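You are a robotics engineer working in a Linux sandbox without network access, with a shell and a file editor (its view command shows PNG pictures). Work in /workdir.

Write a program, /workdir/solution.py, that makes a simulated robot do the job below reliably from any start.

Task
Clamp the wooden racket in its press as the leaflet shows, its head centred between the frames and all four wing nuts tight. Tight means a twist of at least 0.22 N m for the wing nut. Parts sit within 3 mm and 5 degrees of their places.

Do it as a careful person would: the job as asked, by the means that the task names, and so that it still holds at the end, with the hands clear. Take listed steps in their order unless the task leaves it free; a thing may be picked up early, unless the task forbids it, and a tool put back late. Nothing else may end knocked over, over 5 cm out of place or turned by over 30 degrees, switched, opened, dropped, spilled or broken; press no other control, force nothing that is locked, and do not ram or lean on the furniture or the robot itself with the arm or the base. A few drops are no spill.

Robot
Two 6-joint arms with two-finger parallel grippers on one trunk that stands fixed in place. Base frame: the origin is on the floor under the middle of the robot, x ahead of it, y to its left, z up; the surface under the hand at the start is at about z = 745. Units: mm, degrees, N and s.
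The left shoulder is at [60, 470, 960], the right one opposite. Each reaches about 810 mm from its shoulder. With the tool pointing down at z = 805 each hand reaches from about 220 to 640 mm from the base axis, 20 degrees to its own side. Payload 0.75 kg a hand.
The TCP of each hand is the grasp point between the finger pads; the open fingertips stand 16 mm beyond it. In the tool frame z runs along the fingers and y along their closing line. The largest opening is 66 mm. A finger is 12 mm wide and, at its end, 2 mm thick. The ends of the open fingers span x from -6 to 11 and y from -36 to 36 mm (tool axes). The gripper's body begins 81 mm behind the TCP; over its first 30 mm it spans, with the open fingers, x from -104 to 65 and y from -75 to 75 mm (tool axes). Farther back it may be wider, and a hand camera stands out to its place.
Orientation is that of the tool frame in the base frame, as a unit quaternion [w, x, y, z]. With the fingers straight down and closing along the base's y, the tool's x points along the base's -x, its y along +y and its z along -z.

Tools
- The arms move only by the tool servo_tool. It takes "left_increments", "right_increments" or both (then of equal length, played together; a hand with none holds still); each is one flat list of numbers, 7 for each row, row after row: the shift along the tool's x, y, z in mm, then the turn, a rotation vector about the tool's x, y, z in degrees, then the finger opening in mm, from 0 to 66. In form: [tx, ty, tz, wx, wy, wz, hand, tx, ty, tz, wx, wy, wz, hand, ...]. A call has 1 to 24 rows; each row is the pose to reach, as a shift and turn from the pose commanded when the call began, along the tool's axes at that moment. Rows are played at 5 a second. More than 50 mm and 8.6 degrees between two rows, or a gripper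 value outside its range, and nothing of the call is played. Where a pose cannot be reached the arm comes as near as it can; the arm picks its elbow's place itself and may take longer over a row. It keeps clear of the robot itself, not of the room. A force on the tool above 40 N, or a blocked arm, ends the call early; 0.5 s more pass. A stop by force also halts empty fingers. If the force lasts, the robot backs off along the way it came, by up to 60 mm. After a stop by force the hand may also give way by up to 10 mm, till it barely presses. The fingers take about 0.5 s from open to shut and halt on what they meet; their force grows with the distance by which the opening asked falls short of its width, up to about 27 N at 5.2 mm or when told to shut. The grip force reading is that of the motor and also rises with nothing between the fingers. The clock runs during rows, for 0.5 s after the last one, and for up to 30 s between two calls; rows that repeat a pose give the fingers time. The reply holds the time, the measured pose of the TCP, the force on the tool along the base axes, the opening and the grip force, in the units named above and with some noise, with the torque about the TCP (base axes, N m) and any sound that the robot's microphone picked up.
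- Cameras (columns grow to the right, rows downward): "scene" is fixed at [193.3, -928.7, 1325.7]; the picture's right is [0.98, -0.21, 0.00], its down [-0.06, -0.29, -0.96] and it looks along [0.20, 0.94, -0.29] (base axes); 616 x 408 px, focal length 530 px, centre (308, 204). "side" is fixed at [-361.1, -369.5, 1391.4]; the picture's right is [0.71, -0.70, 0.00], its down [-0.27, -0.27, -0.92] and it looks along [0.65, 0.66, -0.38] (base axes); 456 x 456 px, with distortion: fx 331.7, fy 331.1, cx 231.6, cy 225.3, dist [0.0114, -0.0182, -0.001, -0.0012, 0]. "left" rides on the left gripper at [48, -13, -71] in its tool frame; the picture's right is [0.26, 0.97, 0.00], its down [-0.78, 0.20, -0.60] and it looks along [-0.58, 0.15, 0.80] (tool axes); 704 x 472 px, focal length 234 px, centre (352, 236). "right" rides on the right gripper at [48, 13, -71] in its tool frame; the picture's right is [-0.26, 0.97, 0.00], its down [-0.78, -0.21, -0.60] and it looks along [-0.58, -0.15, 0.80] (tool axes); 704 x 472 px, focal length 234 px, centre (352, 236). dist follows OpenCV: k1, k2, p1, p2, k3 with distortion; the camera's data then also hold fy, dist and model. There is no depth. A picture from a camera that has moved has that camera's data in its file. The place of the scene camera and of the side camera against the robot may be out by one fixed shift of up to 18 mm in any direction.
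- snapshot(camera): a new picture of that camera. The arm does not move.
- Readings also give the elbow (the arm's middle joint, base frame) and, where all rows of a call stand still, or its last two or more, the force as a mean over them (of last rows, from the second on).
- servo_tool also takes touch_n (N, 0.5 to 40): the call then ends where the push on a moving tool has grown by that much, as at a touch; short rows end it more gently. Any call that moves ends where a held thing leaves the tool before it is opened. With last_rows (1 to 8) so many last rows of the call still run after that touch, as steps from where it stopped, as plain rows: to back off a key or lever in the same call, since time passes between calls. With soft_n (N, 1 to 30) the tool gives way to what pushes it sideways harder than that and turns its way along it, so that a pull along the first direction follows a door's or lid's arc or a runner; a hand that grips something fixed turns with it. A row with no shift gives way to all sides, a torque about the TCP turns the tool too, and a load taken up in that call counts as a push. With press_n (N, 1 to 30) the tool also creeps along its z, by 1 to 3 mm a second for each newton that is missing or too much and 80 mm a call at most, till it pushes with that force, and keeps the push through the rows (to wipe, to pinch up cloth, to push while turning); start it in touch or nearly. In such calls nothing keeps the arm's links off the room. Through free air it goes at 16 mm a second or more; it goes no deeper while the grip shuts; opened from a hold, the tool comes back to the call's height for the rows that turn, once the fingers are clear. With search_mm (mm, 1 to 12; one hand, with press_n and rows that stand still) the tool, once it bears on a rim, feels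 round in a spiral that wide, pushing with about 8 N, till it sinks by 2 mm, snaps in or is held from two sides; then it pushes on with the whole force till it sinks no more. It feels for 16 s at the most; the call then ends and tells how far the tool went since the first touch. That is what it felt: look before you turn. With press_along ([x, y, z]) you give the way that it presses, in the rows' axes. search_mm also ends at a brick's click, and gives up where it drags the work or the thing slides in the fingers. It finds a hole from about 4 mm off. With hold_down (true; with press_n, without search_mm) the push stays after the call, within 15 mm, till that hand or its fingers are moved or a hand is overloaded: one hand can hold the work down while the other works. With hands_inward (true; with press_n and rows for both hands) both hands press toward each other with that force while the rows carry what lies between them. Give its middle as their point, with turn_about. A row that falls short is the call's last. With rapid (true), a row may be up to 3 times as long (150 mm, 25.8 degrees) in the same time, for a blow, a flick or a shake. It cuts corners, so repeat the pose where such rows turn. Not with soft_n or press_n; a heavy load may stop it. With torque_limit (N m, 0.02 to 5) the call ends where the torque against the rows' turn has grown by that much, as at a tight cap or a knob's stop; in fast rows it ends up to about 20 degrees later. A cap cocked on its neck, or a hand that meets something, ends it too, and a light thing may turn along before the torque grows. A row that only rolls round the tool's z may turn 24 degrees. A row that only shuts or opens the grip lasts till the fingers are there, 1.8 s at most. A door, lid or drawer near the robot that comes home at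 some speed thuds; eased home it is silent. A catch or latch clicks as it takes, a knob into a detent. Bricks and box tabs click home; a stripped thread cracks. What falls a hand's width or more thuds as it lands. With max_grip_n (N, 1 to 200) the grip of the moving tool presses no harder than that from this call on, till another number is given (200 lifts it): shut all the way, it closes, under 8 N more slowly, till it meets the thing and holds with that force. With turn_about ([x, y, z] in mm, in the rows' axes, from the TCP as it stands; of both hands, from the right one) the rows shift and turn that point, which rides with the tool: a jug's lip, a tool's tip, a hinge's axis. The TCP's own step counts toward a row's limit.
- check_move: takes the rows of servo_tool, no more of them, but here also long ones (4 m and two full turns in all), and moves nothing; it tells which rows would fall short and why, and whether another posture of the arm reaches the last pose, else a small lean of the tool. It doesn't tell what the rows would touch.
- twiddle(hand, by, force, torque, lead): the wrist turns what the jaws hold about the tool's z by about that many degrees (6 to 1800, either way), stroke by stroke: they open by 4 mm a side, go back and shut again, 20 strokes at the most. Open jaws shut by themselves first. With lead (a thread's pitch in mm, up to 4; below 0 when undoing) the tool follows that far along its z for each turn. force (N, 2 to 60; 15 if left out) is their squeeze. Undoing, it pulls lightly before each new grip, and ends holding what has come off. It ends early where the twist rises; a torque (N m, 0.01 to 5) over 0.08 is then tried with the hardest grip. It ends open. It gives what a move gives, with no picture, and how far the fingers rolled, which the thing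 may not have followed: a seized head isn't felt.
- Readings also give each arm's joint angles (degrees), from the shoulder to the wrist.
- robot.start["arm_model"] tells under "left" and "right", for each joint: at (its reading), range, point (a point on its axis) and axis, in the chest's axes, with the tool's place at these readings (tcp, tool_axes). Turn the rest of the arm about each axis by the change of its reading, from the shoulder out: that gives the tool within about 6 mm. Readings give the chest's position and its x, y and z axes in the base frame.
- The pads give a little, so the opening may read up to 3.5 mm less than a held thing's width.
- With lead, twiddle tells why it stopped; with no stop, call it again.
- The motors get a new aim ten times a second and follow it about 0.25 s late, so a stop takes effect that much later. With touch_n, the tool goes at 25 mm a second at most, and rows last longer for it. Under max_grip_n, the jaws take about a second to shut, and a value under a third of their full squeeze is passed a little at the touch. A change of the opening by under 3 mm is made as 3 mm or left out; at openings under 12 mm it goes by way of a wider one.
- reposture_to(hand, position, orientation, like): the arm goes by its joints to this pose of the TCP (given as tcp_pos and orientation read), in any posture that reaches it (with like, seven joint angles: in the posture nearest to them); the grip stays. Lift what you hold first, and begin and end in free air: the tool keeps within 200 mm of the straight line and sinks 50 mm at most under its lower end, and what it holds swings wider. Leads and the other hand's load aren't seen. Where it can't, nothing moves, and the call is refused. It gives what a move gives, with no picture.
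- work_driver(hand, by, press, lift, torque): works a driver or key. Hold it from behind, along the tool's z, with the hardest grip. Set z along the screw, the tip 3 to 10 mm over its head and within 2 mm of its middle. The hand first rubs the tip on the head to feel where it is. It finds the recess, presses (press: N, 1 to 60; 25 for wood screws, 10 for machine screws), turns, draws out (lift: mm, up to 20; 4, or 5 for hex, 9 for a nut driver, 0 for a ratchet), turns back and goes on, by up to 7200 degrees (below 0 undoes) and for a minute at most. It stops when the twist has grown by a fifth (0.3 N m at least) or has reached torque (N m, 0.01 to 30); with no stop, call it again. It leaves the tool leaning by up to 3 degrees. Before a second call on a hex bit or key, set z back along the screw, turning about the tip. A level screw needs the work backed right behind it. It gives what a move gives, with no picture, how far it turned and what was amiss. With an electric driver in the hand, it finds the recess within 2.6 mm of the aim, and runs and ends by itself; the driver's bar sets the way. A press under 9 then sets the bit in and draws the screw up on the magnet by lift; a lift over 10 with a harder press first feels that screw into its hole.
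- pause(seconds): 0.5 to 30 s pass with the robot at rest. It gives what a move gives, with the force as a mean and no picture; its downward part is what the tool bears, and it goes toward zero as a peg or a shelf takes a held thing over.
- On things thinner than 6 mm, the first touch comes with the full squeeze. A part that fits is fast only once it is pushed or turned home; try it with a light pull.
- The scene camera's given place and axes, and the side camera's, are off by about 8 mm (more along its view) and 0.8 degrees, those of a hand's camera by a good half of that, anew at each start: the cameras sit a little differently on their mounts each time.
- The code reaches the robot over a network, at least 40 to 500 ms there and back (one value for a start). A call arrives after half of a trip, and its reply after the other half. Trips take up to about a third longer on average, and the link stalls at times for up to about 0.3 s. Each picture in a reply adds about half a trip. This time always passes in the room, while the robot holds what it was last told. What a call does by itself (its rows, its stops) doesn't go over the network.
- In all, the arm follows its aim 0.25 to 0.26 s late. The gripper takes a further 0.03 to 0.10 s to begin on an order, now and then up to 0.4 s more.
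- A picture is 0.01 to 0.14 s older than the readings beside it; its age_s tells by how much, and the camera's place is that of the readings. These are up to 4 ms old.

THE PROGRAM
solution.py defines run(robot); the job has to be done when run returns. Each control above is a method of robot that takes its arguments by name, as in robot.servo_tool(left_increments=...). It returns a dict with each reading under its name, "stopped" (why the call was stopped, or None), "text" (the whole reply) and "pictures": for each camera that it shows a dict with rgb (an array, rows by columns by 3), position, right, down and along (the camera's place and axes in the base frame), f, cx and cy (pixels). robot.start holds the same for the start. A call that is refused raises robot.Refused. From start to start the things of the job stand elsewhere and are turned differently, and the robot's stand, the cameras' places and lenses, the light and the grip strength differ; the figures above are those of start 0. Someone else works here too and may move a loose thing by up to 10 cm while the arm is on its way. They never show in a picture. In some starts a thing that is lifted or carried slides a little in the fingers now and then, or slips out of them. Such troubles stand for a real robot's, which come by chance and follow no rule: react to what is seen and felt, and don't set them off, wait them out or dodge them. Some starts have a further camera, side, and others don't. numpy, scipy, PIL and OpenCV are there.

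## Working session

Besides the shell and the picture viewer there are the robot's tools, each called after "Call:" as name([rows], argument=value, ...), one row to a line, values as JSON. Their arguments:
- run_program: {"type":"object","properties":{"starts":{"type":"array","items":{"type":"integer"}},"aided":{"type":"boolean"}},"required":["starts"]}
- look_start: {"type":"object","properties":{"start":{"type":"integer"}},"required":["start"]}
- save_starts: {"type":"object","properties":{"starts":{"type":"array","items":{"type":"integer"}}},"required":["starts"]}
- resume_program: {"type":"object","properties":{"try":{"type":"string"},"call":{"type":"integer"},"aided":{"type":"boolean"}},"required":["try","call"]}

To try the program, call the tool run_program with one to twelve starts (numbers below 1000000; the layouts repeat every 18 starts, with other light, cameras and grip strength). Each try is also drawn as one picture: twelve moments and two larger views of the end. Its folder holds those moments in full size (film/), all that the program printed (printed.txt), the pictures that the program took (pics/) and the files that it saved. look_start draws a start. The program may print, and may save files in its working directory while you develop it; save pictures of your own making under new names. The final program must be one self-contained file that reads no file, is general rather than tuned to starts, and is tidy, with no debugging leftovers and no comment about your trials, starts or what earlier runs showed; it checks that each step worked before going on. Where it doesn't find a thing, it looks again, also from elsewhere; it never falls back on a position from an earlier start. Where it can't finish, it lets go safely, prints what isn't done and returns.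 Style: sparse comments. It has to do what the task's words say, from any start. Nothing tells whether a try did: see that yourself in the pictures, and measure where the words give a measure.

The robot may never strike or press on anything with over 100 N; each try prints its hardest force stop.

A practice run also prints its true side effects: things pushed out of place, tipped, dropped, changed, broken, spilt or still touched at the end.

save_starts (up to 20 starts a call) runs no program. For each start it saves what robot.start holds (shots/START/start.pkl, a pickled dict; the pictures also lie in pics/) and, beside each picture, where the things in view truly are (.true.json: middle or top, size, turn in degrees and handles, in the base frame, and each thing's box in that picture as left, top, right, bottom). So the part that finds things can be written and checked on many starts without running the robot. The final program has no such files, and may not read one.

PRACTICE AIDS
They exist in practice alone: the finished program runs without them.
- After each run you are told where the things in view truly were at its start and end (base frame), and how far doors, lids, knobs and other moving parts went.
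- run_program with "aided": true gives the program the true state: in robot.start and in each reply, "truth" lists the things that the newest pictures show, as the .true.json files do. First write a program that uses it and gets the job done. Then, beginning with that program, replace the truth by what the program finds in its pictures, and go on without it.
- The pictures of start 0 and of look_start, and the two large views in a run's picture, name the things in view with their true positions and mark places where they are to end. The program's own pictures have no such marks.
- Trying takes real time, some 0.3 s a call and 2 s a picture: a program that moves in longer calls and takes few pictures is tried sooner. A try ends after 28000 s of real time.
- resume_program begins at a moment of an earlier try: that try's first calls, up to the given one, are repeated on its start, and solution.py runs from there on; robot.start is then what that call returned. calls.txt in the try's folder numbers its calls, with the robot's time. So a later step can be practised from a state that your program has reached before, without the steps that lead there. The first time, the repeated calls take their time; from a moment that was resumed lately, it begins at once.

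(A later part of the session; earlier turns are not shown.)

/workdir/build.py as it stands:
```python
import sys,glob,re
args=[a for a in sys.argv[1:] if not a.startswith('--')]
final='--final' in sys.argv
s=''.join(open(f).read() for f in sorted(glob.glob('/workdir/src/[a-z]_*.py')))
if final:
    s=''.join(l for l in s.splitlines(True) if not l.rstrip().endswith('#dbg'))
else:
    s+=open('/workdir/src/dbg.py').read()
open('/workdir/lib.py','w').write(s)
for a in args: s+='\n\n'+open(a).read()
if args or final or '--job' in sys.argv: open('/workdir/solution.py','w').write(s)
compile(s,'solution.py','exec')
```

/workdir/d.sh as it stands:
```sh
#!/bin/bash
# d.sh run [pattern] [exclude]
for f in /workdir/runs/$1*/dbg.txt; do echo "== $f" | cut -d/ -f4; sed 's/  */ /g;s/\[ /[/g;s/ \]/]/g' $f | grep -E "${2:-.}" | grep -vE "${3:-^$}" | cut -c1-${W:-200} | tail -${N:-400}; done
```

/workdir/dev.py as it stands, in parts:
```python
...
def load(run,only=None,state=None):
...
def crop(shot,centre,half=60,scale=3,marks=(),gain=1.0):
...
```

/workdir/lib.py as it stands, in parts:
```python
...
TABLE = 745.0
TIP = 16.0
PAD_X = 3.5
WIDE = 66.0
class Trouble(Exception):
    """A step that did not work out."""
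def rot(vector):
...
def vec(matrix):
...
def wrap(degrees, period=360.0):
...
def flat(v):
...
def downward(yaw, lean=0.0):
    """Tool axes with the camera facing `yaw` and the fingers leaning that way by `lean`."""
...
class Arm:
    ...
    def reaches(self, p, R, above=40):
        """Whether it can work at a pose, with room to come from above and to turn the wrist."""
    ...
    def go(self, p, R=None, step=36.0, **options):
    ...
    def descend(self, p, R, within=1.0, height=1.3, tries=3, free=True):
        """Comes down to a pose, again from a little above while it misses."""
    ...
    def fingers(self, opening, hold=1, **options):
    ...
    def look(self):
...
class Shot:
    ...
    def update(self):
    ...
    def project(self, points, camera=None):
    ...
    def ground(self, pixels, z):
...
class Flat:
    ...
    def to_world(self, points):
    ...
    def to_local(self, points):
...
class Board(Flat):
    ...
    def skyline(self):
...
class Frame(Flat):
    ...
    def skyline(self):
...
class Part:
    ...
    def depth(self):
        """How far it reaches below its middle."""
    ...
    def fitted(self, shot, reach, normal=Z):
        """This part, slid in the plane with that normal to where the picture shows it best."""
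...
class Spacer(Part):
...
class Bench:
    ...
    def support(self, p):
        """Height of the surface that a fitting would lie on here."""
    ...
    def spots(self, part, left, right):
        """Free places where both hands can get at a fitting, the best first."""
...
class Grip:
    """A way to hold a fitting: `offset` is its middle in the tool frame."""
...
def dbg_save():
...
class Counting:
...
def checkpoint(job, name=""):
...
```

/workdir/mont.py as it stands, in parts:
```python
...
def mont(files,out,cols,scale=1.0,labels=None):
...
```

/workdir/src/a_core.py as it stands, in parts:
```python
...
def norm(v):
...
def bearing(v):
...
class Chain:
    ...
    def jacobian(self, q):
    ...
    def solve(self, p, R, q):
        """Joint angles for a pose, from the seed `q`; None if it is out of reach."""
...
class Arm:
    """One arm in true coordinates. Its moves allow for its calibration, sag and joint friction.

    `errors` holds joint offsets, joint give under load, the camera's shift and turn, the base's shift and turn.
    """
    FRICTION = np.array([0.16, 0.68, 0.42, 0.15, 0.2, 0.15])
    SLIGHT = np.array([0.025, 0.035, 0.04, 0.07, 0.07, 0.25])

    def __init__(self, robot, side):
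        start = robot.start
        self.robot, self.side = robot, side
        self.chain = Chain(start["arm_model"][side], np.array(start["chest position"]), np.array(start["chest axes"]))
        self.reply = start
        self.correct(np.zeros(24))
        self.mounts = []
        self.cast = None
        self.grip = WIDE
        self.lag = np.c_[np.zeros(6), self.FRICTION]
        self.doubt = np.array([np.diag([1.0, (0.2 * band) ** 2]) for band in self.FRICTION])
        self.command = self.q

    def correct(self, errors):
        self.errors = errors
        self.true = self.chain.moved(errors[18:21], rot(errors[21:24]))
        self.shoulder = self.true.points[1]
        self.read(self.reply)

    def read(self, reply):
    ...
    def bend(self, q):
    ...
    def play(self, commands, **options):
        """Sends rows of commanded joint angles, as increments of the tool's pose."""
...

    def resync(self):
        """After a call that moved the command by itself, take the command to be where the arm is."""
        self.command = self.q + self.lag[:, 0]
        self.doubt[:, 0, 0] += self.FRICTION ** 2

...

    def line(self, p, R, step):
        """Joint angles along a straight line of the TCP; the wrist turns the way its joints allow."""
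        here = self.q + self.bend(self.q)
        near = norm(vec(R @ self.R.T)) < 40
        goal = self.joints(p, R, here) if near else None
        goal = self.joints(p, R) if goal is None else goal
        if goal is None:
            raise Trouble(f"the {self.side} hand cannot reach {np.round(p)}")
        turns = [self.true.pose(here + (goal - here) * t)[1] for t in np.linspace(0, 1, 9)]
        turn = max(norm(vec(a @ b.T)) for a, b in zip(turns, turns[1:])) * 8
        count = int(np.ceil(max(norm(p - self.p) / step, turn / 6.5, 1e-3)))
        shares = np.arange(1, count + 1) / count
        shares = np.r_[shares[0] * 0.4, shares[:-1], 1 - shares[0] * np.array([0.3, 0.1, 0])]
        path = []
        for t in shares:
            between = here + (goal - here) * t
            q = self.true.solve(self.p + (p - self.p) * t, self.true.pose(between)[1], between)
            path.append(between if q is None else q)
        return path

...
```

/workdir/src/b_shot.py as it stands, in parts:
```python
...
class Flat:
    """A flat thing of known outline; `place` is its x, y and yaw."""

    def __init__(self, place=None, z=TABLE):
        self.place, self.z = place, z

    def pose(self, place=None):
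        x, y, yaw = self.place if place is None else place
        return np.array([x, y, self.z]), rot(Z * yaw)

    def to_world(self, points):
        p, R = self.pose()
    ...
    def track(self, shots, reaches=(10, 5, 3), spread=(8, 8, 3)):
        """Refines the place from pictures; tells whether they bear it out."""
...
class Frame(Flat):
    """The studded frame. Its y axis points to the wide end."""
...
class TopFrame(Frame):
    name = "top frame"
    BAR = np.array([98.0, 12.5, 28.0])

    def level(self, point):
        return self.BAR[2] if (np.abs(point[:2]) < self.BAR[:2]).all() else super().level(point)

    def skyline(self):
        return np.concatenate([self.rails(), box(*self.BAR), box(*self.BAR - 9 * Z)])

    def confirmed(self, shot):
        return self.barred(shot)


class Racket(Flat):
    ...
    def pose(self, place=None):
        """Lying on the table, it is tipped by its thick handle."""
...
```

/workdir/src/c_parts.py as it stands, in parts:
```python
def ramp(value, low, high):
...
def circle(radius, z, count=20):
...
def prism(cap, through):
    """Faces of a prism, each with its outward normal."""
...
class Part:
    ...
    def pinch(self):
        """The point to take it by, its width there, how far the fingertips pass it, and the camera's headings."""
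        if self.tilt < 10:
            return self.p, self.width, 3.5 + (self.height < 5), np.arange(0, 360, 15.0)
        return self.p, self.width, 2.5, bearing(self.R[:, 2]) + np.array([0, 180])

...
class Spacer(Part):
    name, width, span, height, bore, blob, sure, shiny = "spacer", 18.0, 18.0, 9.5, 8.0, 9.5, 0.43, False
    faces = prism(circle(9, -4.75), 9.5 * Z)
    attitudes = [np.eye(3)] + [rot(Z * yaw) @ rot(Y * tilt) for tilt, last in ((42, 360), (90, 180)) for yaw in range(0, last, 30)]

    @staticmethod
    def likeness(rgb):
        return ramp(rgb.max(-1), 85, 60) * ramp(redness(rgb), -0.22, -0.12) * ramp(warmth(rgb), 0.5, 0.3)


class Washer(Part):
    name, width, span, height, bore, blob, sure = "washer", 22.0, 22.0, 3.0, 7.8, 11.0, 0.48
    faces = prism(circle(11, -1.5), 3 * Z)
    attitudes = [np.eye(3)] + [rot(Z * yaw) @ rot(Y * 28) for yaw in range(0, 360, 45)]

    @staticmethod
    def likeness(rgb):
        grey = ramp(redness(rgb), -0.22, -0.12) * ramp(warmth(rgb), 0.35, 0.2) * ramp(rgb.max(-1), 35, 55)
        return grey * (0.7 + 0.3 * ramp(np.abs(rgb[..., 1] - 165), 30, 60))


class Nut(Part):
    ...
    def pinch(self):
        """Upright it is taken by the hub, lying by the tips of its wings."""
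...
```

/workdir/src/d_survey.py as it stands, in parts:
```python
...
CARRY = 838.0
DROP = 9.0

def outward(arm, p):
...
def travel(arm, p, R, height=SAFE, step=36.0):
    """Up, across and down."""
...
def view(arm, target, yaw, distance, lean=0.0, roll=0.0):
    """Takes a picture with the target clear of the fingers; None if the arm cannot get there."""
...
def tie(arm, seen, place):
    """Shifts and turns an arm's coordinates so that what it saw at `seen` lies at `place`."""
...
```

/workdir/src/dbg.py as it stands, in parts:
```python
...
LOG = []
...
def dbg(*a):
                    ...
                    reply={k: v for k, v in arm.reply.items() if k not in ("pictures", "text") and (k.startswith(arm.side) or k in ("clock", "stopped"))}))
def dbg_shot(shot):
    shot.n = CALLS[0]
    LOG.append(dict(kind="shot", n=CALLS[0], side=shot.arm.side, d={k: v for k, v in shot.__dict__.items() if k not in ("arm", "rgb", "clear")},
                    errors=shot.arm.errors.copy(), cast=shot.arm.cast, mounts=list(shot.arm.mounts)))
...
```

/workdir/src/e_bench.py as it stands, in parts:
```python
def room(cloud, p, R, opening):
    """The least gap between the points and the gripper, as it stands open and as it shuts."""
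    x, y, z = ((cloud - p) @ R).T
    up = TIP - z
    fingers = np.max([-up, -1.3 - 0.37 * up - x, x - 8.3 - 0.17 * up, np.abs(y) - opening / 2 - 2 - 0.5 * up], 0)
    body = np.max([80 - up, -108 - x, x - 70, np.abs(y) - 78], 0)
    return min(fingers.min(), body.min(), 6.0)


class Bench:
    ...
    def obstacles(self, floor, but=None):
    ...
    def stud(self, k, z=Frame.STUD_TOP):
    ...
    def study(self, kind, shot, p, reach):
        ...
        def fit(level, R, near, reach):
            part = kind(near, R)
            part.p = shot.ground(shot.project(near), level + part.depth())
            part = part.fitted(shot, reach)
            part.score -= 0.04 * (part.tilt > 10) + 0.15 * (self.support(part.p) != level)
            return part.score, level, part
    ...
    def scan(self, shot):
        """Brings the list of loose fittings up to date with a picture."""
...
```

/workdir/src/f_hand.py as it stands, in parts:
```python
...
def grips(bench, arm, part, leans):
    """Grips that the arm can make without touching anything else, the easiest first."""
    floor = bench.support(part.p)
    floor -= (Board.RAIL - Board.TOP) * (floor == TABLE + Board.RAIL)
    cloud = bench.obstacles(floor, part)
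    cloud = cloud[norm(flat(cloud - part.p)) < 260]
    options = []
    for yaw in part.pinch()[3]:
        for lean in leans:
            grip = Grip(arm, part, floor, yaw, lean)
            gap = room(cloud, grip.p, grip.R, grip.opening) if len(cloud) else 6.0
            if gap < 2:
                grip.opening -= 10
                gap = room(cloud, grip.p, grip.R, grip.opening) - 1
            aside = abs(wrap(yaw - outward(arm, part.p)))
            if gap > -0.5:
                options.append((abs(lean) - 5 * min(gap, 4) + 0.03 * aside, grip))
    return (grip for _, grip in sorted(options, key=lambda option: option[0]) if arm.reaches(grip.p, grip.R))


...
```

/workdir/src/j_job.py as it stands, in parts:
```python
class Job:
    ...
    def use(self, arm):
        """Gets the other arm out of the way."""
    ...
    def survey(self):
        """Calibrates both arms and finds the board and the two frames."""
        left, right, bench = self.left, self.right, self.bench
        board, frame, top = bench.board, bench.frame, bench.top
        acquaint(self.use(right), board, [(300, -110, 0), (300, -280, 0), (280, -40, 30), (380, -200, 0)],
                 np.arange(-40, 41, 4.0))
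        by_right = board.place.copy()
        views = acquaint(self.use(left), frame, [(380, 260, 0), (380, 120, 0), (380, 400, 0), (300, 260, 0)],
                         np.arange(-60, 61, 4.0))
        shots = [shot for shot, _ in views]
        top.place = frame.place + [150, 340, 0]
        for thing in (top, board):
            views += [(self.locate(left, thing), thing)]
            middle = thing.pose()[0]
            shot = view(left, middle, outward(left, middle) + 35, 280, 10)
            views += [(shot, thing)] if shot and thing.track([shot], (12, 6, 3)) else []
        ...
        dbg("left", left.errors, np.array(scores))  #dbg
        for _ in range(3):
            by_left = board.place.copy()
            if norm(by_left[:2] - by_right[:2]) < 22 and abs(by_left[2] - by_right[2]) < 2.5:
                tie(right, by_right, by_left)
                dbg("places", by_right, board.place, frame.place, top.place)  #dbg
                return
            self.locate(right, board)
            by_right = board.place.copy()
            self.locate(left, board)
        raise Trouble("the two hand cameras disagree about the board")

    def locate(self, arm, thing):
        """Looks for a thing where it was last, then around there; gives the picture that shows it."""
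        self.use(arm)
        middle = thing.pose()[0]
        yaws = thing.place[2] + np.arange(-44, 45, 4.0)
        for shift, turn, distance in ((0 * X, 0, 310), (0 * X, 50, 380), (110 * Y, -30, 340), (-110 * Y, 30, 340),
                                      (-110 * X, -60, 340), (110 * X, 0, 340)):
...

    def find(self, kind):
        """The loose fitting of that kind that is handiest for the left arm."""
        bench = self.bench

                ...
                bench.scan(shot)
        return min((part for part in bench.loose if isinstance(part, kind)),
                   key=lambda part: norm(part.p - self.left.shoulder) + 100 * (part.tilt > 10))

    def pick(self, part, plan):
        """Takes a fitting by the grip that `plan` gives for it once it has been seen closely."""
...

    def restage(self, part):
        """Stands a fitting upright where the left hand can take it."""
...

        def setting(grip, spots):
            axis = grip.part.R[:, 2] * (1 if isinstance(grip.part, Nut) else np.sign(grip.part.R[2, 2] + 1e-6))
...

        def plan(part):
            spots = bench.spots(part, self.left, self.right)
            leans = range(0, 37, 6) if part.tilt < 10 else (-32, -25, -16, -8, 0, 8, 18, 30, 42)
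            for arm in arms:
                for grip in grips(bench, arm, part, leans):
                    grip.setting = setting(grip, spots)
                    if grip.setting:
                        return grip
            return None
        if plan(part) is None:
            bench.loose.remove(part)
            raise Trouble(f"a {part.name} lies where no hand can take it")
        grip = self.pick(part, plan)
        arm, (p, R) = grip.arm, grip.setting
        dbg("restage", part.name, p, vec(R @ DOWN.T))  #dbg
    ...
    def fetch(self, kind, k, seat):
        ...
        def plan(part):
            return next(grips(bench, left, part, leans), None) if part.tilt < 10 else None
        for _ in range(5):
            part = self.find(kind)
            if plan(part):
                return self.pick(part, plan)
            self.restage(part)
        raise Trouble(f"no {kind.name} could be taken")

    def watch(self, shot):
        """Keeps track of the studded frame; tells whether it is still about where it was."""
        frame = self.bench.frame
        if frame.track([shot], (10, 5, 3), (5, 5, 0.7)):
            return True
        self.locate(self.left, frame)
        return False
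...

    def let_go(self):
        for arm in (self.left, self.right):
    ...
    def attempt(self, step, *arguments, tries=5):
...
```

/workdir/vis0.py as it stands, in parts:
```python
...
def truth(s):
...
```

```bash
cd /workdir && python3 - <<'E'
s=open('/workdir/src/a_core.py').read()
s=s.replace('''    FRICTION = np.array([0.16, 0.68, 0.42, 0.15, 0.2, 0.15])
''','''    FRICTION = np.array([0.13, 0.22, 0.2, 0.12, 0.18, 0.15])
    LOADED_FRICTION = np.array([0, 0.06, 0.035, 0, 0, 0])
''')
a=s.index("        self.lag = np.c_"); b=s.index("    def correct(")
s=s[:a]+'''        self.lag = np.r_[0, -0.11, -0.1, np.zeros(9), np.ones(6)]
        self.doubt = np.diag(np.r_[np.zeros(6), 0, 0.03, 0.06, 0.3, 0.3, 0, [0.05] * 6, [0.2] * 6] ** 2)
        self.resync()

'''+s[b:]
a=s.index("    def resync("); b=s.index("    def line(")
s=s[:a]+'''    def trailing(self, q, way):
        """How the terms of `lag` (sag, drift, friction) make each joint trail its command."""
        loads = self.chain.loads(q)
        return np.c_[np.diag(loads), np.eye(6), np.diag(way * (self.FRICTION + self.LOADED_FRICTION * np.abs(loads)))]

    def resync(self):
        """Where the robot has set the command itself, it is only known to be near the arm."""
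        self.command, self.pivot = self.q + self.trailing(self.q, 0) @ self.lag, self.told[0]
        self.doubt[:6], self.doubt[:, :6] = 0, 0
        self.doubt[:6, :6] = np.diag(np.array([2.5, 2.5, 4, 0.8, 0.6, 0.4]) ** 2)

    def follow(self, path, hold=1, free=True, **options):
        """Runs through true joint angles, leading each joint by its sag and friction."""
        commands, command, at, start, way = [], self.command, self.q, self.q, np.zeros(6)
        for true in path:
            q = true - self.bend(true)
            moving = np.abs(q - at) > self.SLIGHT
            way, at = np.where(moving, np.sign(q - at), way), np.where(moving, q, at)
            command = np.where(moving, q + self.trailing(q, way) @ self.lag, command)
            commands.append(command)
        stopped = self.play(commands + commands[-1:] * hold, **options)
        drift = np.r_[[0.12] * 3, [0.012] * 3, np.zeros(6), [0.012] * 6, [0.005] * 6]
        self.doubt += np.diag((drift * (1 + 0.08 * norm((self.q - start)[1:5]))) ** 2)
        if free and hold and not stopped and way.any():
            self.learn(way)
        return stopped

    def learn(self, way):
        """Kalman update of the commanded pose and of `lag` from how far the joints trail."""
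        lever = np.eye(6)
        lever[:3, 3:] = np.radians(np.cross(np.eye(3), self.told[0] - self.pivot)).T
        slip = np.linalg.solve(self.chain.jacobian(self.command), lever)
        trailing, moved = self.trailing(self.q, way), way != 0
        h = np.c_[-slip, trailing][moved]
        noise = np.array([0.12, 0.2, 0.3, 0.15, 0.25, 0.15])[moved]
        gain = self.doubt @ h.T @ np.linalg.inv(h @ self.doubt @ h.T + np.diag(noise ** 2))
        surprise = (self.command - self.q - trailing @ self.lag)[moved]
        dbg_learn(self, way, surprise)  #dbg
        change = gain @ surprise
        self.command, self.lag = self.command + slip @ change[:6], self.lag + change[6:]
        self.doubt = self.doubt - gain @ h @ self.doubt

'''+s[b:]
open('/workdir/src/a_core.py','w').write(s)
s=open('/workdir/src/dbg.py').read()
s=s.replace("def dbg_shot",'''def dbg_learn(arm, way, surprise):
    full = np.zeros(6); full[way != 0] = surprise
    LOG[-1].update(way=way, surprise=full, miss=-arm.chain.jacobian(arm.q) @ full)
def dbg_shot''')
open('/workdir/src/dbg.py','w').write(s)
E
python3 build.py; python3 - <<'E'
from dev import *
job,sh=load('015_start4'); b=job.bench
print([(p.name,p.p.round(),round(p.tilt)) for p in b.loose])
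part=Spacer([281,-80,758.75]); print(np.array(b.spots(part,job.left,job.right)))
s=sh[68]
ims=[crop(s,s.project(np.array([430.4,-222,754])),40,4,gain=1.5)]
for n in (43,):
    for p in ([430.4,-221,754],[431,-116,755],[287,-80,759]): ims.append(crop(sh[n],sh[n].project(np.array(p)),20,8,gain=1.5))
mont(ims,'v/a.png',4)
for R in Spacer.attitudes:
    for lv in (745,754):
        q=Spacer([431,-221,755],R); q.p=s.ground(s.project(q.p),lv+q.depth()); q=q.fitted(s,12)
        if q.score>.6: print(lv,round(q.tilt),round(bearing(R[:,2])),q.p,'%.2f'%q.score,b.support(q.p))
print(b.board.to_local(np.array([431,-221,755])))
E
```

```text
[('wing nut', array([ 387., -231.,  764.]), 0), ('wing nut', array([372., -59., 761.]), 90), ('wing nut', array([ 387., -175.,  764.]), 0), ('wing nut', array([ 386., -118.,  764.]), 0), ('washer', array([ 329., -175.,  764.]), 0), ('washer', array([329., -62., 764.]), 0), ('washer', array([ 329., -118.,  764.]), 0), ('washer', array([ 329., -231.,  764.]), 0)]
[[260.  15. 745.]
 [275.  15. 745.]
 [290.  15. 745.]
 [260.  30. 745.]
 [305.  15. 745.]
 [275.  30. 745.]
 [320.  15. 745.]
 [290.  30. 745.]]
745 42 0 [ 430.6  -222.59  754.55] 0.74 745.0
745 90 0 [ 430.39 -222.61  754.  ] 0.75 745.0
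754 90 0 [ 427.01 -221.79  763.  ] 0.68 745.0
[101.71 -75.15  10.  ]
```

View /workdir/v/a.png

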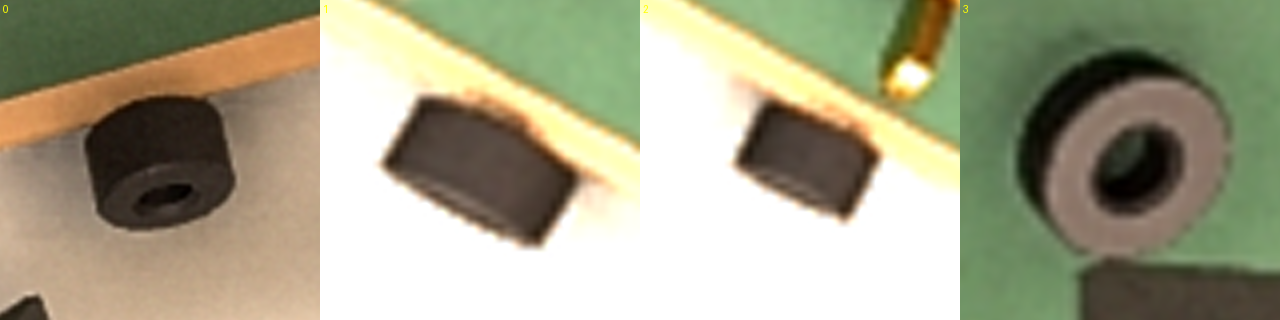

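```bash
cd /workdir && python3 - <<'E'
s=open('/workdir/src/c_parts.py').read()
s=s.replace("ramp(rgb.max(-1), 85, 60) *","ramp(rgb.max(-1), 125, 65) *")
s=s.replace("    faces = prism(circle(9, -4.75), 9.5 * Z)\n","    faces = prism(circle(9, -4.75), 9.5 * Z)\n    seldom_tipped = 0.09\n")
s=s.replace("    faces = prism(circle(11, -1.5), 3 * Z)\n","    faces = prism(circle(11, -1.5), 3 * Z)\n    seldom_tipped = 0.15\n")
s=s.replace("    WING = ","    seldom_tipped = 0.03\n    WING = ")
open('/workdir/src/c_parts.py','w').write(s)
s=open('/workdir/src/e_bench.py').read()
s=s.replace("0.04 * (part.tilt > 10)","kind.seldom_tipped * part.tilt / 90")
open('/workdir/src/e_bench.py','w').write(s)
E
python3 build.py; python3 - <<'E'
from dev import *
job,sh=load('015_start4'); b=job.bench
b.scan(sh[43])
for part in b.loose[:4]:
    if part.tilt<10: continue
    print(part.name,part.p,part.R[:,2],b.support(part.p),b.board.to_local(part.p))
    cloud=b.obstacles(745,part)
    for yaw in part.pinch()[3]:
        for lean in (-16,-8,0,8,18):
            g=Grip(job.right,part,745,yaw,lean); print(round(yaw),lean,'%.1f'%room(cloud,g.p,g.R,38),job.right.reaches(g.p,g.R),(g.p+g.R@[PAD_X,0,TIP]).round(1))
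E
```

```text
scan spa[ 431 -221  755]/42:0.77 spa[ 431 -116  755]/42:0.75 spa[ 281 -118  759]/0:0.70 win[ 387 -231  764]/0:0.63 win[372 -59 761]/90:0.61 win[ 387 -175  764]/0:0.58 win[ 386 -118  764]/0:0.56 was[ 329 -175  764]/0:0.78 was[329 -62 764]/0:0.77 was[ 329 -118  764]/0:0.73 was[ 329 -231  764]/0:0.69
spacer [ 430.76 -220.73  754.55] [0.67 0.   0.74] 745.0 [101.47 -74.88   9.55]
0 -16 1.2 True [ 430.1 -220.7  752.1]
0 -8 1.3 True [ 430.4 -220.7  752.1]
0 0 1.3 True [ 430.8 -220.7  752.1]
0 8 1.1 True [ 431.1 -220.7  752.1]
0 18 0.8 True [ 431.5 -220.7  752.2]
180 -16 0.1 True [ 431.4 -220.7  752.1]
180 -8 0.6 True [ 431.1 -220.7  752.1]
180 0 0.9 True [ 430.8 -220.7  752.1]
180 8 1.1 False [ 430.4 -220.7  752.1]
180 18 1.1 False [ 430.  -220.7  752.2]
spacer [ 430.55 -115.97  754.55] [0.67 0.05 0.74] 745.0 [101.5   29.89   9.55]
4 -16 -0.1 True [ 429.9 -116.   752.1]
4 -8 0.0 True [ 430.2 -116.   752.1]
4 0 0.0 True [ 430.5 -116.   752.1]
4 8 -0.1 True [ 430.9 -115.9  752.1]
4 18 -0.3 True [ 431.3 -115.9  752.2]
184 -16 -0.9 True [ 431.2 -115.9  752.1]
184 -8 -0.6 True [ 430.9 -115.9  752.1]
184 0 -0.3 True [ 430.5 -116.   752.1]
184 8 -0.2 True [ 430.2 -116.   752.1]
184 18 -0.2 True [ 429.8 -116.   752.2]
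```

```bash
cd /workdir && sed -n '/^def say/,$p' runs/012_start8/solution.py; N=14 ./d.sh 012 | cut -c1-160; cat runs/012_start8/calls.txt | tail -4 | cut -c1-200
```

```text
def say(arm,tag,target=None):
    dbg(tag,'p',arm.p,'roll %.0f'%arm.q[5],'open',arm.opening,float(arm.reading('grasp_force')),'F',arm.reading('force'),arm.reading('ft_torque'))
def roll(L,deg,dz=0,**o):
    n=int(np.ceil(abs(deg)/23.5))
    rows=[v for i in list(range(1,n+1))+[n] for v in (0,0,dz*i/n,0,0,deg*i/n,L.grip)]
    p,R=L.chain.pose(L.command)
    L.read(L.robot.servo_tool(left_increments=[float(v) for v in rows],**o))
    L.command=L.chain.solve(p+R[:,2]*dz,R@rot(Z*deg),L.command+np.eye(6)[5]*deg*np.sign(L.chain.axes[5]@L.chain.tool[:,2]))
    if L.reply['stopped']: dbg('stopped',L.reply['stopped']); L.resync()
def run(robot):
    robot=Counting(robot)
    try:
        job=restore(robot,'/workdir/runs/011_start8/state_116.pkl'); L=job.left
        say(L,'start')
        for i in range(3):
            roll(L,0.1,2); say(L,'push')
        L.look()
        for i in range(2):
            roll(L,60); say(L,'turn')
        L.look()
        L.fingers(48); say(L,'open'); L.look()
        roll(L,-180); say(L,'back'); L.look()
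        for k in range(8):
            L.fingers(0); roll(L,180,0.5); say(L,'stroke'); 
            L.fingers(48); roll(L,-180)
            if k%2: L.look()
        checkpoint(job,'x')
    finally: dbg_save()
012_start8
[119] push p [569.14 476.65 800.39] roll -1 open 13.30 33.20 F [-3.8 -0.7 10.8] [-0.04 0.23 -0.04]
[121] turn p [569.84 475.85 800.1] roll -61 open 13.30 33.40 F [-4.3 -0.5 10.8] [-0.12 0.12 0.1]
[122] turn p [570.04 475.75 799.91] roll -121 open 13.30 33.00 F [-3.3 0.1 9.4] [-0.13 0.14 0.05]
[124] open p [569.94 475.74 800.1] roll -121 open 48.00 0.00 F [-1.1 -0.1 -0.2] [0.01 -0.12 -0.04]
[126] back p [569.36 475.84 794.39] roll 58 open 48.00 0.00 F [-0.8 -0.1 0.9] [0.04 -0.03 -0.03]
[129] stroke p [568.77 477.23 793.57] roll -121 open 13.30 33.50 F [1.4 1. 2.4] [-0.02 0.08 0.04]
[133] stroke p [568.17 476.43 792.57] roll -121 open 13.00 33.40 F [-0.8 0.1 -0.7] [-0.08 -0.13 0.05]
[138] stroke p [568.17 476.63 791.86] roll -121 open 13.00 33.00 F [-0.7 -0.4 -0.1] [-0.03 -0.21 0.03]
[142] stroke p [568.38 476.73 791.37] roll -121 open 13.00 32.50 F [3.4 -0.6 2.1] [-0.04 0.01 0.05]
[147] stroke p [567.48 477.23 789.95] roll -121 open 13.00 31.90 F [-3.6 -0.2 0.5] [-0.03 -0.26 0.06]
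[151] stroke p [568.08 476.42 789.56] roll -121 open 13.00 32.80 F [-0.8 0.6 -0.1] [0. -0.14 0.03]
[156] stroke p [568.08 476.52 789.16] roll -121 open 13.00 32.50 F [0.5 -0.4 -0.3] [-0.05 -0.03 0.05]
[160] stroke p [567.98 476.02 788.76] roll -121 open 13.00 33.00 F [-2.1 -0.2 -0.6] [-0.01 -0.21 0.06]
[163] CHECKPOINT x clock 239.50 cpu 0.64
160 236.0 s servo_tool
161 237.2 s servo_tool
162 239.5 s servo_tool
163 239.6 s snapshot
```

```bash
cd /workdir && python3 - <<'E'
s=open('/workdir/src/c_parts.py').read()
s=s.replace("        return self.p, self.width, 2.5, bearing","        return self.p + self.R[:, 2] * self.height / 4, self.width, 3.5, bearing")
open('/workdir/src/c_parts.py','w').write(s)

s=open('/workdir/src/b_shot.py').read()
s=s.replace('''    """A flat thing of known outline; `place` is its x, y and yaw."""
''','''    """A flat thing of known outline; `place` is its x, y and yaw."""
    turns = np.arange(-44, 45, 4.0)
''')
s=s.replace('''    BAR = np.array([98.0, 12.5, 28.0])
''','''    BAR = np.array([98.0, 12.5, 28.0])
    turns = np.arange(-180, 180, 4.0)
''')
open('/workdir/src/b_shot.py','w').write(s)

s=open('/workdir/src/f_hand.py').read()
s=s.replace('''            gap = room(cloud, grip.p, grip.R, grip.opening) if len(cloud) else 6.0
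            if gap < 2:
                grip.opening -= 10
                gap = room(cloud, grip.p, grip.R, grip.opening) - 1
''','''            gap, grip.opening = max((room(cloud, grip.p, grip.R, grip.opening - less) - less / 8, grip.opening - less)
                                    for less in (0, 11))
''').replace("if gap > -0.5:","if gap > -1.5:")
s+='''

class Clasp:
    """A hold on a flat thing: `offset` and `axes` are the tool's pose in the thing's own frame."""

    def __init__(self, arm, thing, contact, axes, width, bite):
        self.arm, self.thing, self.axes, self.width = arm, thing, axes, width
        self.offset = contact - axes @ [PAD_X, 0, TIP - bite]

    def tool(self, p, R):
        return p + R @ self.offset, R @ self.axes

    def suits(self, *poses):
        return all(self.arm.reaches(*self.tool(*pose), 70) for pose in poses)

    def place(self):
        """Where the thing is by the arm's own reckoning."""
        R = self.arm.R @ self.axes.T
        return np.r_[(self.arm.p - R @ self.offset)[:2], bearing(R[:, 0])]

    def check(self):
        if not -3.0 < self.arm.opening - self.width < 2.0:
            raise Trouble(f"the {self.thing.name} is not in the fingers")

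    def take(self):
        arm, (p, R) = self.arm, self.tool(*self.thing.pose())
        arm.grip = self.width + 22
        travel(arm, p + 30 * Z, R)
        arm.descend(p, R, 1.2, 1.2)
        if arm.p[2] > p[2] + 3:
            raise Trouble(f"something is in the way of the {self.thing.name}")
        slip, across = self.thing.to_local(arm.p) - self.offset, self.axes[:, 1]
        arm.fingers(0, 3)
        self.offset = self.offset + slip - across * (slip @ across)
        dbg("clasp", self.thing.name, slip, arm.opening, self.place() - self.thing.place)  #dbg
        self.check()

    def bring(self, place, z, step=20.0, **options):
        self.arm.go(*self.tool(np.r_[place[:2], z], rot(Z * place[2])), step, **options)

    def slide(self, place, z, within=0.7, tries=5):
        """Pushes the thing along to `place`, aiming beyond it by what the arm falls short."""
        aim = np.array(place, float)
        for _ in range(tries):
            self.bring(aim, z, 8, free=False)
            miss = place - self.place()
            dbg("slide", miss)  #dbg
            if norm(miss[:2]) < within and abs(miss[2]) < 1:
                break
            aim += 0.7 * np.clip(miss, -8, 8)

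    def release(self):
        self.thing.place = self.place()
        self.arm.fingers(self.width + 22)
        self.arm.go(self.arm.p + 45 * Z)
'''
open('/workdir/src/f_hand.py','w').write(s)

s=open('/workdir/src/e_bench.py').read()
s=s.replace("return min(fingers.min(), body.min(), 6.0)","return min(fingers.min(initial=6.0), body.min(initial=6.0))")
open('/workdir/src/e_bench.py','w').write(s)

s=open('/workdir/src/j_job.py').read()
a=s.index("        for _ in range(3):\n            by_left"); b=s.index("    def locate")
s=s[:a]+'''        for _ in range(3):
            by_left = board.place.copy()
            self.locate(right, board)
            if norm(board.place - by_right) < 3:
                tie(right, board.place, by_left)
                board.place = by_left
                dbg("places", by_right, board.place, frame.place, top.place)  #dbg
                return
            by_right = board.place.copy()
            self.locate(left, board)
        raise Trouble("the board does not keep still")

'''+s[b:]
s=s.replace("        yaws = thing.place[2] + np.arange(-44, 45, 4.0)\n","        yaws = thing.place[2] + thing.turns\n")
s=s.replace("        self.use(arm)\n        middle = thing.pose()[0]\n","        self.use(arm)\n        arm.grip = WIDE if arm.grip else 0\n        middle = thing.pose()[0]\n")
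s=s.replace('''        """The loose fitting of that kind that is handiest for the left arm."""''','''        """The loose fittings of that kind, the handiest for the left arm first."""''')
s=s.replace('''        return min((part for part in bench.loose if isinstance(part, kind)),
                   key=lambda part: norm(part.p - self.left.shoulder) + 100 * (part.tilt > 10))''','''        return sorted((part for part in bench.loose if isinstance(part, kind)),
                      key=lambda part: norm(part.p - self.left.shoulder) + 100 * (part.tilt > 10) - 100 * part.score)''')
a=s.index("    def restage"); b=s.index("        def setting")
s=s[:a]+'''    def staging(self, part):
        """A grip that lets one of the hands stand a fitting upright where the left hand can take it."""
        bench = self.bench
        spots = bench.spots(part, self.left, self.right)

'''+s[b:]
s=s.replace("def setting(grip, spots):","def setting(grip):")
a=s.index("\n        def plan(part):\n            spots"); b=s.index("        arm, (p, R) = grip.arm, grip.setting")
s=s[:a]+'''        leans = range(0, 37, 6) if part.tilt < 10 else (-32, -25, -16, -8, 0, 8, 18, 30, 42)
        for arm in (self.right, self.left) if part.p[1] < 60 else (self.left, self.right):
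            for grip in grips(bench, arm, part, leans):
                grip.setting = setting(grip)
                if grip.setting:
                    return grip
        return None

    def restage(self, part):
        bench, grip = self.bench, self.pick(part, self.staging)
'''+s[b:]
a=s.index("        for _ in range(5):\n            part = self.find"); b=s.index("    def watch")
s=s[:a]+'''        for _ in range(5):
            parts = self.find(kind)
            part = next(filter(plan, parts), None)
            if part:
                return self.pick(part, plan)
            part = next(filter(self.staging, parts), None)
            if part:
                self.restage(part)
            else:
                bench.loose = [other for other in bench.loose if other not in parts]
        raise Trouble(f"no {kind.name} could be taken")

'''+s[b:]
a=s.index("    def let_go")
s=s[:a]+'''    def inspect(self, things, yaws, distance=250):
        """Measures things that lie together, from several sides; looks for them if they have gone."""
        left, middle = self.left, things[0].pose()[0]
        left.grip = WIDE
        shots = [view(left, middle, outward(left, middle) + yaw, distance) for yaw in yaws]
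        shots = [shot for shot in shots if shot]
        for thing in things:
            if not (shots and thing.track(shots, (12, 6, 3))):
                self.locate(left, thing)
        return shots

    def shaft_clasp(self):
        """A hold on the racket's shaft that reaches both where it lies and the press."""
        racket, frame = self.bench.racket, self.bench.frame
        for pitch, roll in sorted(((a, b) for a in range(0, 39, 3) for b in (0, 7, 14)), key=lambda ab: ab[0] + 3 * ab[1]):
            clasp = Clasp(self.left, racket, np.array([0, -156, 5.35]), rot(-Y * roll) @ downward(-90, pitch), 7.0, 4.2 - roll / 10)
            if clasp.suits(racket.pose(), frame.pose()):
                return clasp
        raise Trouble("the racket is out of reach")

    def off_centre(self):
        """How far the racket's head is from the frame's middle, and how far it is turned."""
        racket, frame = self.bench.racket, self.bench.frame
        return norm((racket.place - frame.place)[:2]), abs(wrap(racket.place[2] - frame.place[2]))

    def lay_racket(self):
        left, racket, frame = self.left, self.bench.racket, self.bench.frame
        if racket.place is None:
            racket.place = frame.place + [-150, 320, 0]
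        self.inspect([frame], [0], 290)
        self.locate(left, racket)
        if self.off_centre()[0] < 20:
            racket.z = frame.z + Frame.THICK
            return
        self.inspect([racket], [-60], 200)
        clasp = self.shaft_clasp()
        clasp.take()
        clasp.bring(racket.place, TABLE + 62, 12, free=False)
        clasp.check()
        clasp.bring(frame.place, TABLE + 62, 22)
        left.look()  #dbg
        racket.place = clasp.place()
        clasp.check()
        racket.z = frame.z + Frame.THICK
        clasp.bring(frame.place, racket.z + 12, 10)
        clasp.bring(frame.place, racket.z + 0.5, 4, free=False)
        clasp.release()

    def centre_racket(self):
        racket, frame = self.bench.racket, self.bench.frame
        for round_ in range(7):
            reckoned = racket.place.copy()
            self.inspect([racket, frame], [-70, 70])
            bias = np.clip(racket.place - reckoned, -3, 3)
            off, turned = self.off_centre()
            dbg("racket", racket.place - frame.place, bias)  #dbg
            if off < 1.0 + 0.15 * round_ and turned < 1.5:
                return
            if off > 25:
                raise Trouble("the racket is not in the frame")
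            clasp = self.shaft_clasp()
            clasp.take()
            clasp.slide(frame.place - bias * [1, 1, 0], racket.z + 1.5)
            clasp.release()
        raise Trouble("the racket's head is not centred")

    def bar_clasp(self, *poses):
        for lean in range(0, 39, 3):
            clasp = Clasp(self.left, self.bench.top, np.array([0, 0, 21.0]), downward(0, lean), 25.0, 7.0 - lean / 15)
            if clasp.suits(*poses):
                return clasp
        raise Trouble("the top frame is out of reach")

    def lay_top(self):
        left, top, frame = self.left, self.bench.top, self.bench.frame
        self.locate(left, top)
        self.inspect([top], [0], 230)
        clasp = self.bar_clasp(top.pose(), frame.pose())
        clasp.take()
        left.look()  #dbg
        clear = frame.z + Frame.STUD_TOP
        clasp.bring(top.place, clear + 18, 10, free=False)
        clasp.check()
        clasp.bring(frame.place + [0, max(top.place[1] - frame.place[1] - 60, 0), 0], clear + 18)
        clasp.bring(frame.place, clear + 18)
        left.look()  #dbg
        top.place = clasp.place()
        clasp.check()
        shifts = [(0, 0, 0)] * 2 + [(2.2 * x, 2.2 * y, 0) for x, y, _ in circle(1, 0, 6)] + [(0, 0, 1), (0, 0, -1)]
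        for shift in shifts:
            place = frame.place + shift
            left.descend(*clasp.tool(np.r_[place[:2], clear + 4], rot(Z * place[2])), 0.8, 2)
            dbg("top over", clasp.place() - frame.place)  #dbg
            clasp.bring(place, clear - 9, 3, free=False)
            sunk = clear - (left.p - left.R @ clasp.axes.T @ clasp.offset)[2]
            dbg("top", shift, sunk, vec(left.R @ clasp.axes.T))  #dbg
            left.look()  #dbg
            if sunk > 5.5:
                break
        else:
            raise Trouble("the top frame does not go onto the studs")
        top.z = frame.z + STACK - Frame.THICK
        clasp.bring(clasp.place(), top.z + 1, 4, free=False)
        dbg("top down", (left.p - left.R @ clasp.axes.T @ clasp.offset)[2] - top.z, vec(left.R @ clasp.axes.T))  #dbg
        clasp.release()
        frame.covered = True
        self.inspect([top, frame], [-50, 50], 290)
        dbg("top on", top.place - frame.place)  #dbg

    def shift_press(self, place):
        """Slides the press over the table by the top frame's bar."""
        top, frame, racket = self.bench.top, self.bench.frame, self.bench.racket
        for _ in range(3):
            way = place - frame.place
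            if norm(way[:2]) < 2 and abs(way[2]) < 1.5:
                return
            clasp = self.bar_clasp(top.pose(), top.pose(top.place + way))
            clasp.take()
            before = top.place.copy()
            clasp.slide(before + way, top.z - 1.5, 1.0, 4)
            clasp.release()
            frame.place, racket.place = frame.place + top.place - before, racket.place + top.place - before
            self.inspect([top, frame], [-50, 50], 290)
            dbg("press", frame.place - place, top.place - frame.place)  #dbg

    def handy_place(self):
        """The nearest place for the press at which the upright hand reaches every stud."""
        frame = self.bench.frame
        for shift in range(0, 300, 10):
            if max(norm(flat(self.bench.stud(k) + shift * Y - self.left.shoulder)) for k in range(4)) < 578:
                break
        return frame.place + [0, shift, 0]

'''+s[a:]
open('/workdir/src/j_job.py','w').write(s)
E
sed -i 's/^DROP = 9.0/DROP = 9.0\nSTACK = 28.7/' src/d_survey.py
cat > t5.py <<'E'
def run(robot):
    robot=Counting(robot)
    job=Job(robot)
    try:
        job.survey(); checkpoint(job,'survey')
        for k in range(4):
            job.attempt(job.slip_on,Spacer,k,9.0,tries=3)
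        checkpoint(job,'spacers')
        job.lay_racket(); job.centre_racket(); checkpoint(job,'racket')
        job.lay_top(); checkpoint(job,'top')
    except Exception:
        dbg(traceback.format_exc()); checkpoint(job,'fail')
    finally: dbg_save()
E
python3 build.py t5.py; python3 - <<'E'
from vis0 import truth
import numpy as np
for s in range(18):
    T=truth(s); f=np.array(T['studded press frame'][0]['centre'][:2])
    S=f+np.array([[98,118],[-98,118],[77,-118],[-77,-118]])
    d=np.array([np.linalg.norm(S+[0,sh]-[60,470],axis=1).max() for sh in range(0,400,10)])
    print(s,f,(np.argmax(d<578)*10 if (d<578).any() else None),d.min().round(),end=' | ')
E
```

```text
0 [531. 320.] 90 573.0 | 1 [535. 168.] 250 578.0 | 2 [510. 258.] 100 553.0 | 3 [470. 164.] 120 514.0 | 4 [481. 209.] 90 525.0 | 5 [471. 312.] 0 515.0 | 6 [431. 370.] 0 475.0 | 7 [510. 311.] 40 553.0 | 8 [470. 359.] 0 514.0 | 9 [524. 266.] 120 567.0 | 10 [531. 153.] 260 573.0 | 11 [469. 317.] 0 513.0 | 12 [531. 270.] 140 573.0 | 13 [458. 218.] 50 502.0 | 14 [462. 210.] 60 506.0 | 15 [519. 257.] 120 562.0 | 16 [531. 220.] 190 573.0 | 17 [520. 214.] 170 563.0 | 
```

```bash
cd /workdir && python3 - <<'E'
s=open('/workdir/src/j_job.py').read()
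a=s.index("    def handy_place"); b=s.index("    def let_go")
s=s[:a]+'''    def handy_place(self):
        """A near place for the press at which the upright hand reaches every stud and the handle clears the board."""
        bench = self.bench
        studs = flat(bench.frame.to_world(Frame.STUDS) - self.left.shoulder)
        spare = bench.frame.place[0] - 30 - bench.board.to_world(bench.board.skyline())[:, 0].max()
        shifts = [np.array([-x, y, 0.0]) for x in range(0, int(max(spare, 0)) + 1, 5) for y in range(0, 300, 10)]
        return bench.frame.place + min(shifts, key=lambda s: norm(s) + 12 * max(norm(studs + s).max() - 570, 0))

'''+s[b:]
open('/workdir/src/j_job.py','w').write(s)
E
python3 build.py t5.py
```

```text
(no output)
```

Call:
run_program(starts=[1,4,6])

```text
start 1: the program ran to its end; ended at 416 s after 232 calls; force stops 0; side effects: none; picture: runs/016_start1/film.png
truly, at the start (base frame, mm): studded press frame middle [535.0, 168.0, 768.0], turned -89.0 degrees; wooden racket middle [382.0, 280.0, 756.0], turned -89.0 degrees; top press frame middle [700.0, 502.0, 759.0], turned -101.0 degrees; black spacer middle [319.0, -149.0, 759.0], turned -166.0 degrees; steel washer middle [376.0, -111.0, 763.0], turned 90.0 degrees; black spacer middle [500.0, -238.0, 750.0], turned 159.0 degrees; steel washer middle [376.0, -167.0, 763.0], turned 90.0 degrees; black spacer middle [316.0, -223.0, 759.0], turned 90.0 degrees; steel washer middle [376.0, -223.0, 763.0], turned 90.0 degrees; black spacer middle [333.0, -286.0, 759.0], turned 111.0 degrees; steel washer middle [376.0, -279.0, 763.0], turned 90.0 degrees; wing nut middle [434.0, -111.0, 764.0], turned -180.0 degrees; wing nut middle [434.0, -167.0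, 764.0], turned 180.0 degrees; wing nut middle [442.0, -215.0, 761.0], turned 171.0 degrees; wing nut middle [434.0, -279.0, 764.0], turned 180.0 degrees; fittings board middle [376.0, -195.0, 753.0], turned -90.0 degrees
truly, at the end (base frame, mm): studded press frame middle [534.0, 169.0, 768.0], turned -89.0 degrees; wooden racket middle [382.0, 280.0, 756.0], turned -89.0 degrees; top press frame middle [700.0, 502.0, 759.0], turned -101.0 degrees; black spacer middle [629.0, 289.0, 760.0], turned -109.0 degrees; steel washer middle [376.0, -111.0, 763.0], turned 90.0 degrees; black spacer middle [613.0, 52.0, 760.0], turned -118.0 degrees; steel washer middle [376.0, -167.0, 763.0], turned 90.0 degrees; black spacer middle [433.0, 284.0, 760.0], turned 138.0 degrees; steel washer middle [376.0, -223.0, 763.0], turned 90.0 degrees; black spacer middle [460.0, 49.0, 760.0], turned 154.0 degrees; steel washer middle [376.0, -279.0, 763.0], turned 90.0 degrees; wing nut middle [434.0, -111.0, 764.0], turned 180.0 degrees; wing nut middle [434.0, -167.0, 764.0], turned 180.0 degrees; wing nut middle [440.0, -214.0, 761.0], turned 171.0 degrees; wing nut middle [434.0, -279.0, 764.0], turned 180.0 degrees; fittings board middle [376.0, -195.0, 753.0], turned -90.0 degrees

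start 4: the program ran to its end; ended at 684 s after 382 calls; force stops 0; side effects: none; picture: runs/016_start4/film.png
truly, at the start (base frame, mm): studded press frame middle [481.0, 209.0, 768.0], turned -91.0 degrees; wooden racket middle [333.0, 327.0, 756.0], turned -91.0 degrees; top press frame middle [632.0, 547.0, 759.0], turned -114.0 degrees; black spacer middle [284.0, -79.0, 759.0], turned 46.0 degrees; steel washer middle [326.0, -61.0, 763.0], turned 90.0 degrees; black spacer middle [428.0, -219.0, 755.0], turned -98.0 degrees; steel washer middle [326.0, -117.0, 763.0], turned 90.0 degrees; black spacer middle [427.0, -114.0, 754.0], turned -79.0 degrees; steel washer middle [326.0, -173.0, 763.0], turned 90.0 degrees; black spacer middle [278.0, -117.0, 759.0], turned 7.0 degrees; steel washer middle [326.0, -229.0, 763.0], turned 90.0 degrees; wing nut middle [369.0, -57.0, 761.0], turned -101.0 degrees; wing nut middle [384.0, -117.0, 764.0], turned -180.0 degrees; wing nut middle [384.0, -173.0, 764.0], turned -180.0 degrees; wing nut middle [384.0, -229.0, 764.0], turned -180.0 degrees; fittings board middle [326.0, -145.0, 753.0], turned -90.0 degrees
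truly, at the end (base frame, mm): studded press frame middle [481.0, 208.0, 768.0], turned -91.0 degrees; wooden racket middle [480.0, 2.0, 760.0], turned -91.0 degrees; top press frame middle [481.0, 208.0, 780.0], turned -91.0 degrees; black spacer middle [403.0, 91.0, 760.0], turned 74.0 degrees; steel washer middle [326.0, -61.0, 763.0], turned 90.0 degrees; black spacer middle [384.0, 327.0, 760.0], turned 56.0 degrees; steel washer middle [326.0, -117.0, 763.0], turned 90.0 degrees; black spacer middle [580.0, 325.0, 760.0], turned 99.0 degrees; steel washer middle [326.0, -173.0, 763.0], turned 90.0 degrees; black spacer middle [556.0, 89.0, 760.0], turned 71.0 degrees; steel washer middle [326.0, -229.0, 763.0], turned 90.0 degrees; wing nut middle [368.0, -59.0, 761.0], turned -101.0 degrees; wing nut middle [384.0, -117.0, 764.0], turned -180.0 degrees; wing nut middle [384.0, -173.0, 764.0], turned -180.0 degrees; wing nut middle [384.0, -229.0, 764.0], turned -180.0 degrees; red scrap tray middle [491.0, -475.0, 759.0], turned -90.0 degrees

start 6: the program ran to its end; ended at 426 s after 235 calls; force stops 0; side effects: none; picture: runs/016_start6/film.png
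truly, at the start (base frame, mm): studded press frame middle [431.0, 370.0, 768.0], turned -90.0 degrees; wooden racket middle [281.0, 486.0, 756.0], turned -90.0 degrees; top press frame middle [571.0, 723.0, 759.0], turned -76.0 degrees; black spacer middle [420.0, -32.0, 750.0], turned -38.0 degrees; steel washer middle [276.0, 89.0, 763.0], turned 90.0 degrees; black spacer middle [408.0, 91.0, 750.0], turned -43.0 degrees; steel washer middle [276.0, 33.0, 763.0], turned 90.0 degrees; black spacer middle [223.0, -41.0, 759.0], turned 34.0 degrees; steel washer middle [276.0, -23.0, 763.0], turned 90.0 degrees; black spacer middle [421.0, -73.0, 750.0], turned 7.0 degrees; steel washer middle [276.0, -79.0, 763.0], turned 90.0 degrees; wing nut middle [334.0, 89.0, 764.0], turned -180.0 degrees; wing nut middle [334.0, 33.0, 764.0], turned -180.0 degrees; wing nut middle [346.0, -17.0, 761.0], turned -180.0 degrees; wing nut middle [352.0, -76.0, 761.0], turned 95.0 degrees; fittings board middle [276.0, 5.0, 753.0], turned -90.0 degrees
truly, at the end (base frame, mm): studded press frame middle [433.0, 370.0, 768.0], turned -89.0 degrees; wooden racket middle [440.0, 162.0, 760.0], turned -88.0 degrees; top press frame middle [434.0, 370.0, 780.0], turned -88.0 degrees; black spacer middle [333.0, 485.0, 760.0], turned -19.0 degrees; steel washer middle [328.0, -77.0, 763.0], turned 67.0 degrees; black spacer middle [359.0, 250.0, 760.0], turned -35.0 degrees; steel washer middle [306.0, -129.0, 763.0], turned 67.0 degrees; black spacer middle [528.0, 490.0, 760.0], turned -139.0 degrees; steel washer middle [285.0, -181.0, 763.0], turned 67.0 degrees; black spacer middle [513.0, 255.0, 760.0], turned 27.0 degrees; steel washer middle [264.0, -232.0, 763.0],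 turned 68.0 degrees; wing nut middle [384.0, -103.0, 764.0], turned 123.0 degrees; wing nut middle [360.0, -151.0, 764.0], turned 158.0 degrees; wing nut middle [353.0, -198.0, 760.0], turned 160.0 degrees; wing nut middle [334.0, -260.0, 761.0], turned 73.0 degrees; white butt cap middle [421.0, -439.0, 760.0], turned -90.0 degrees
```

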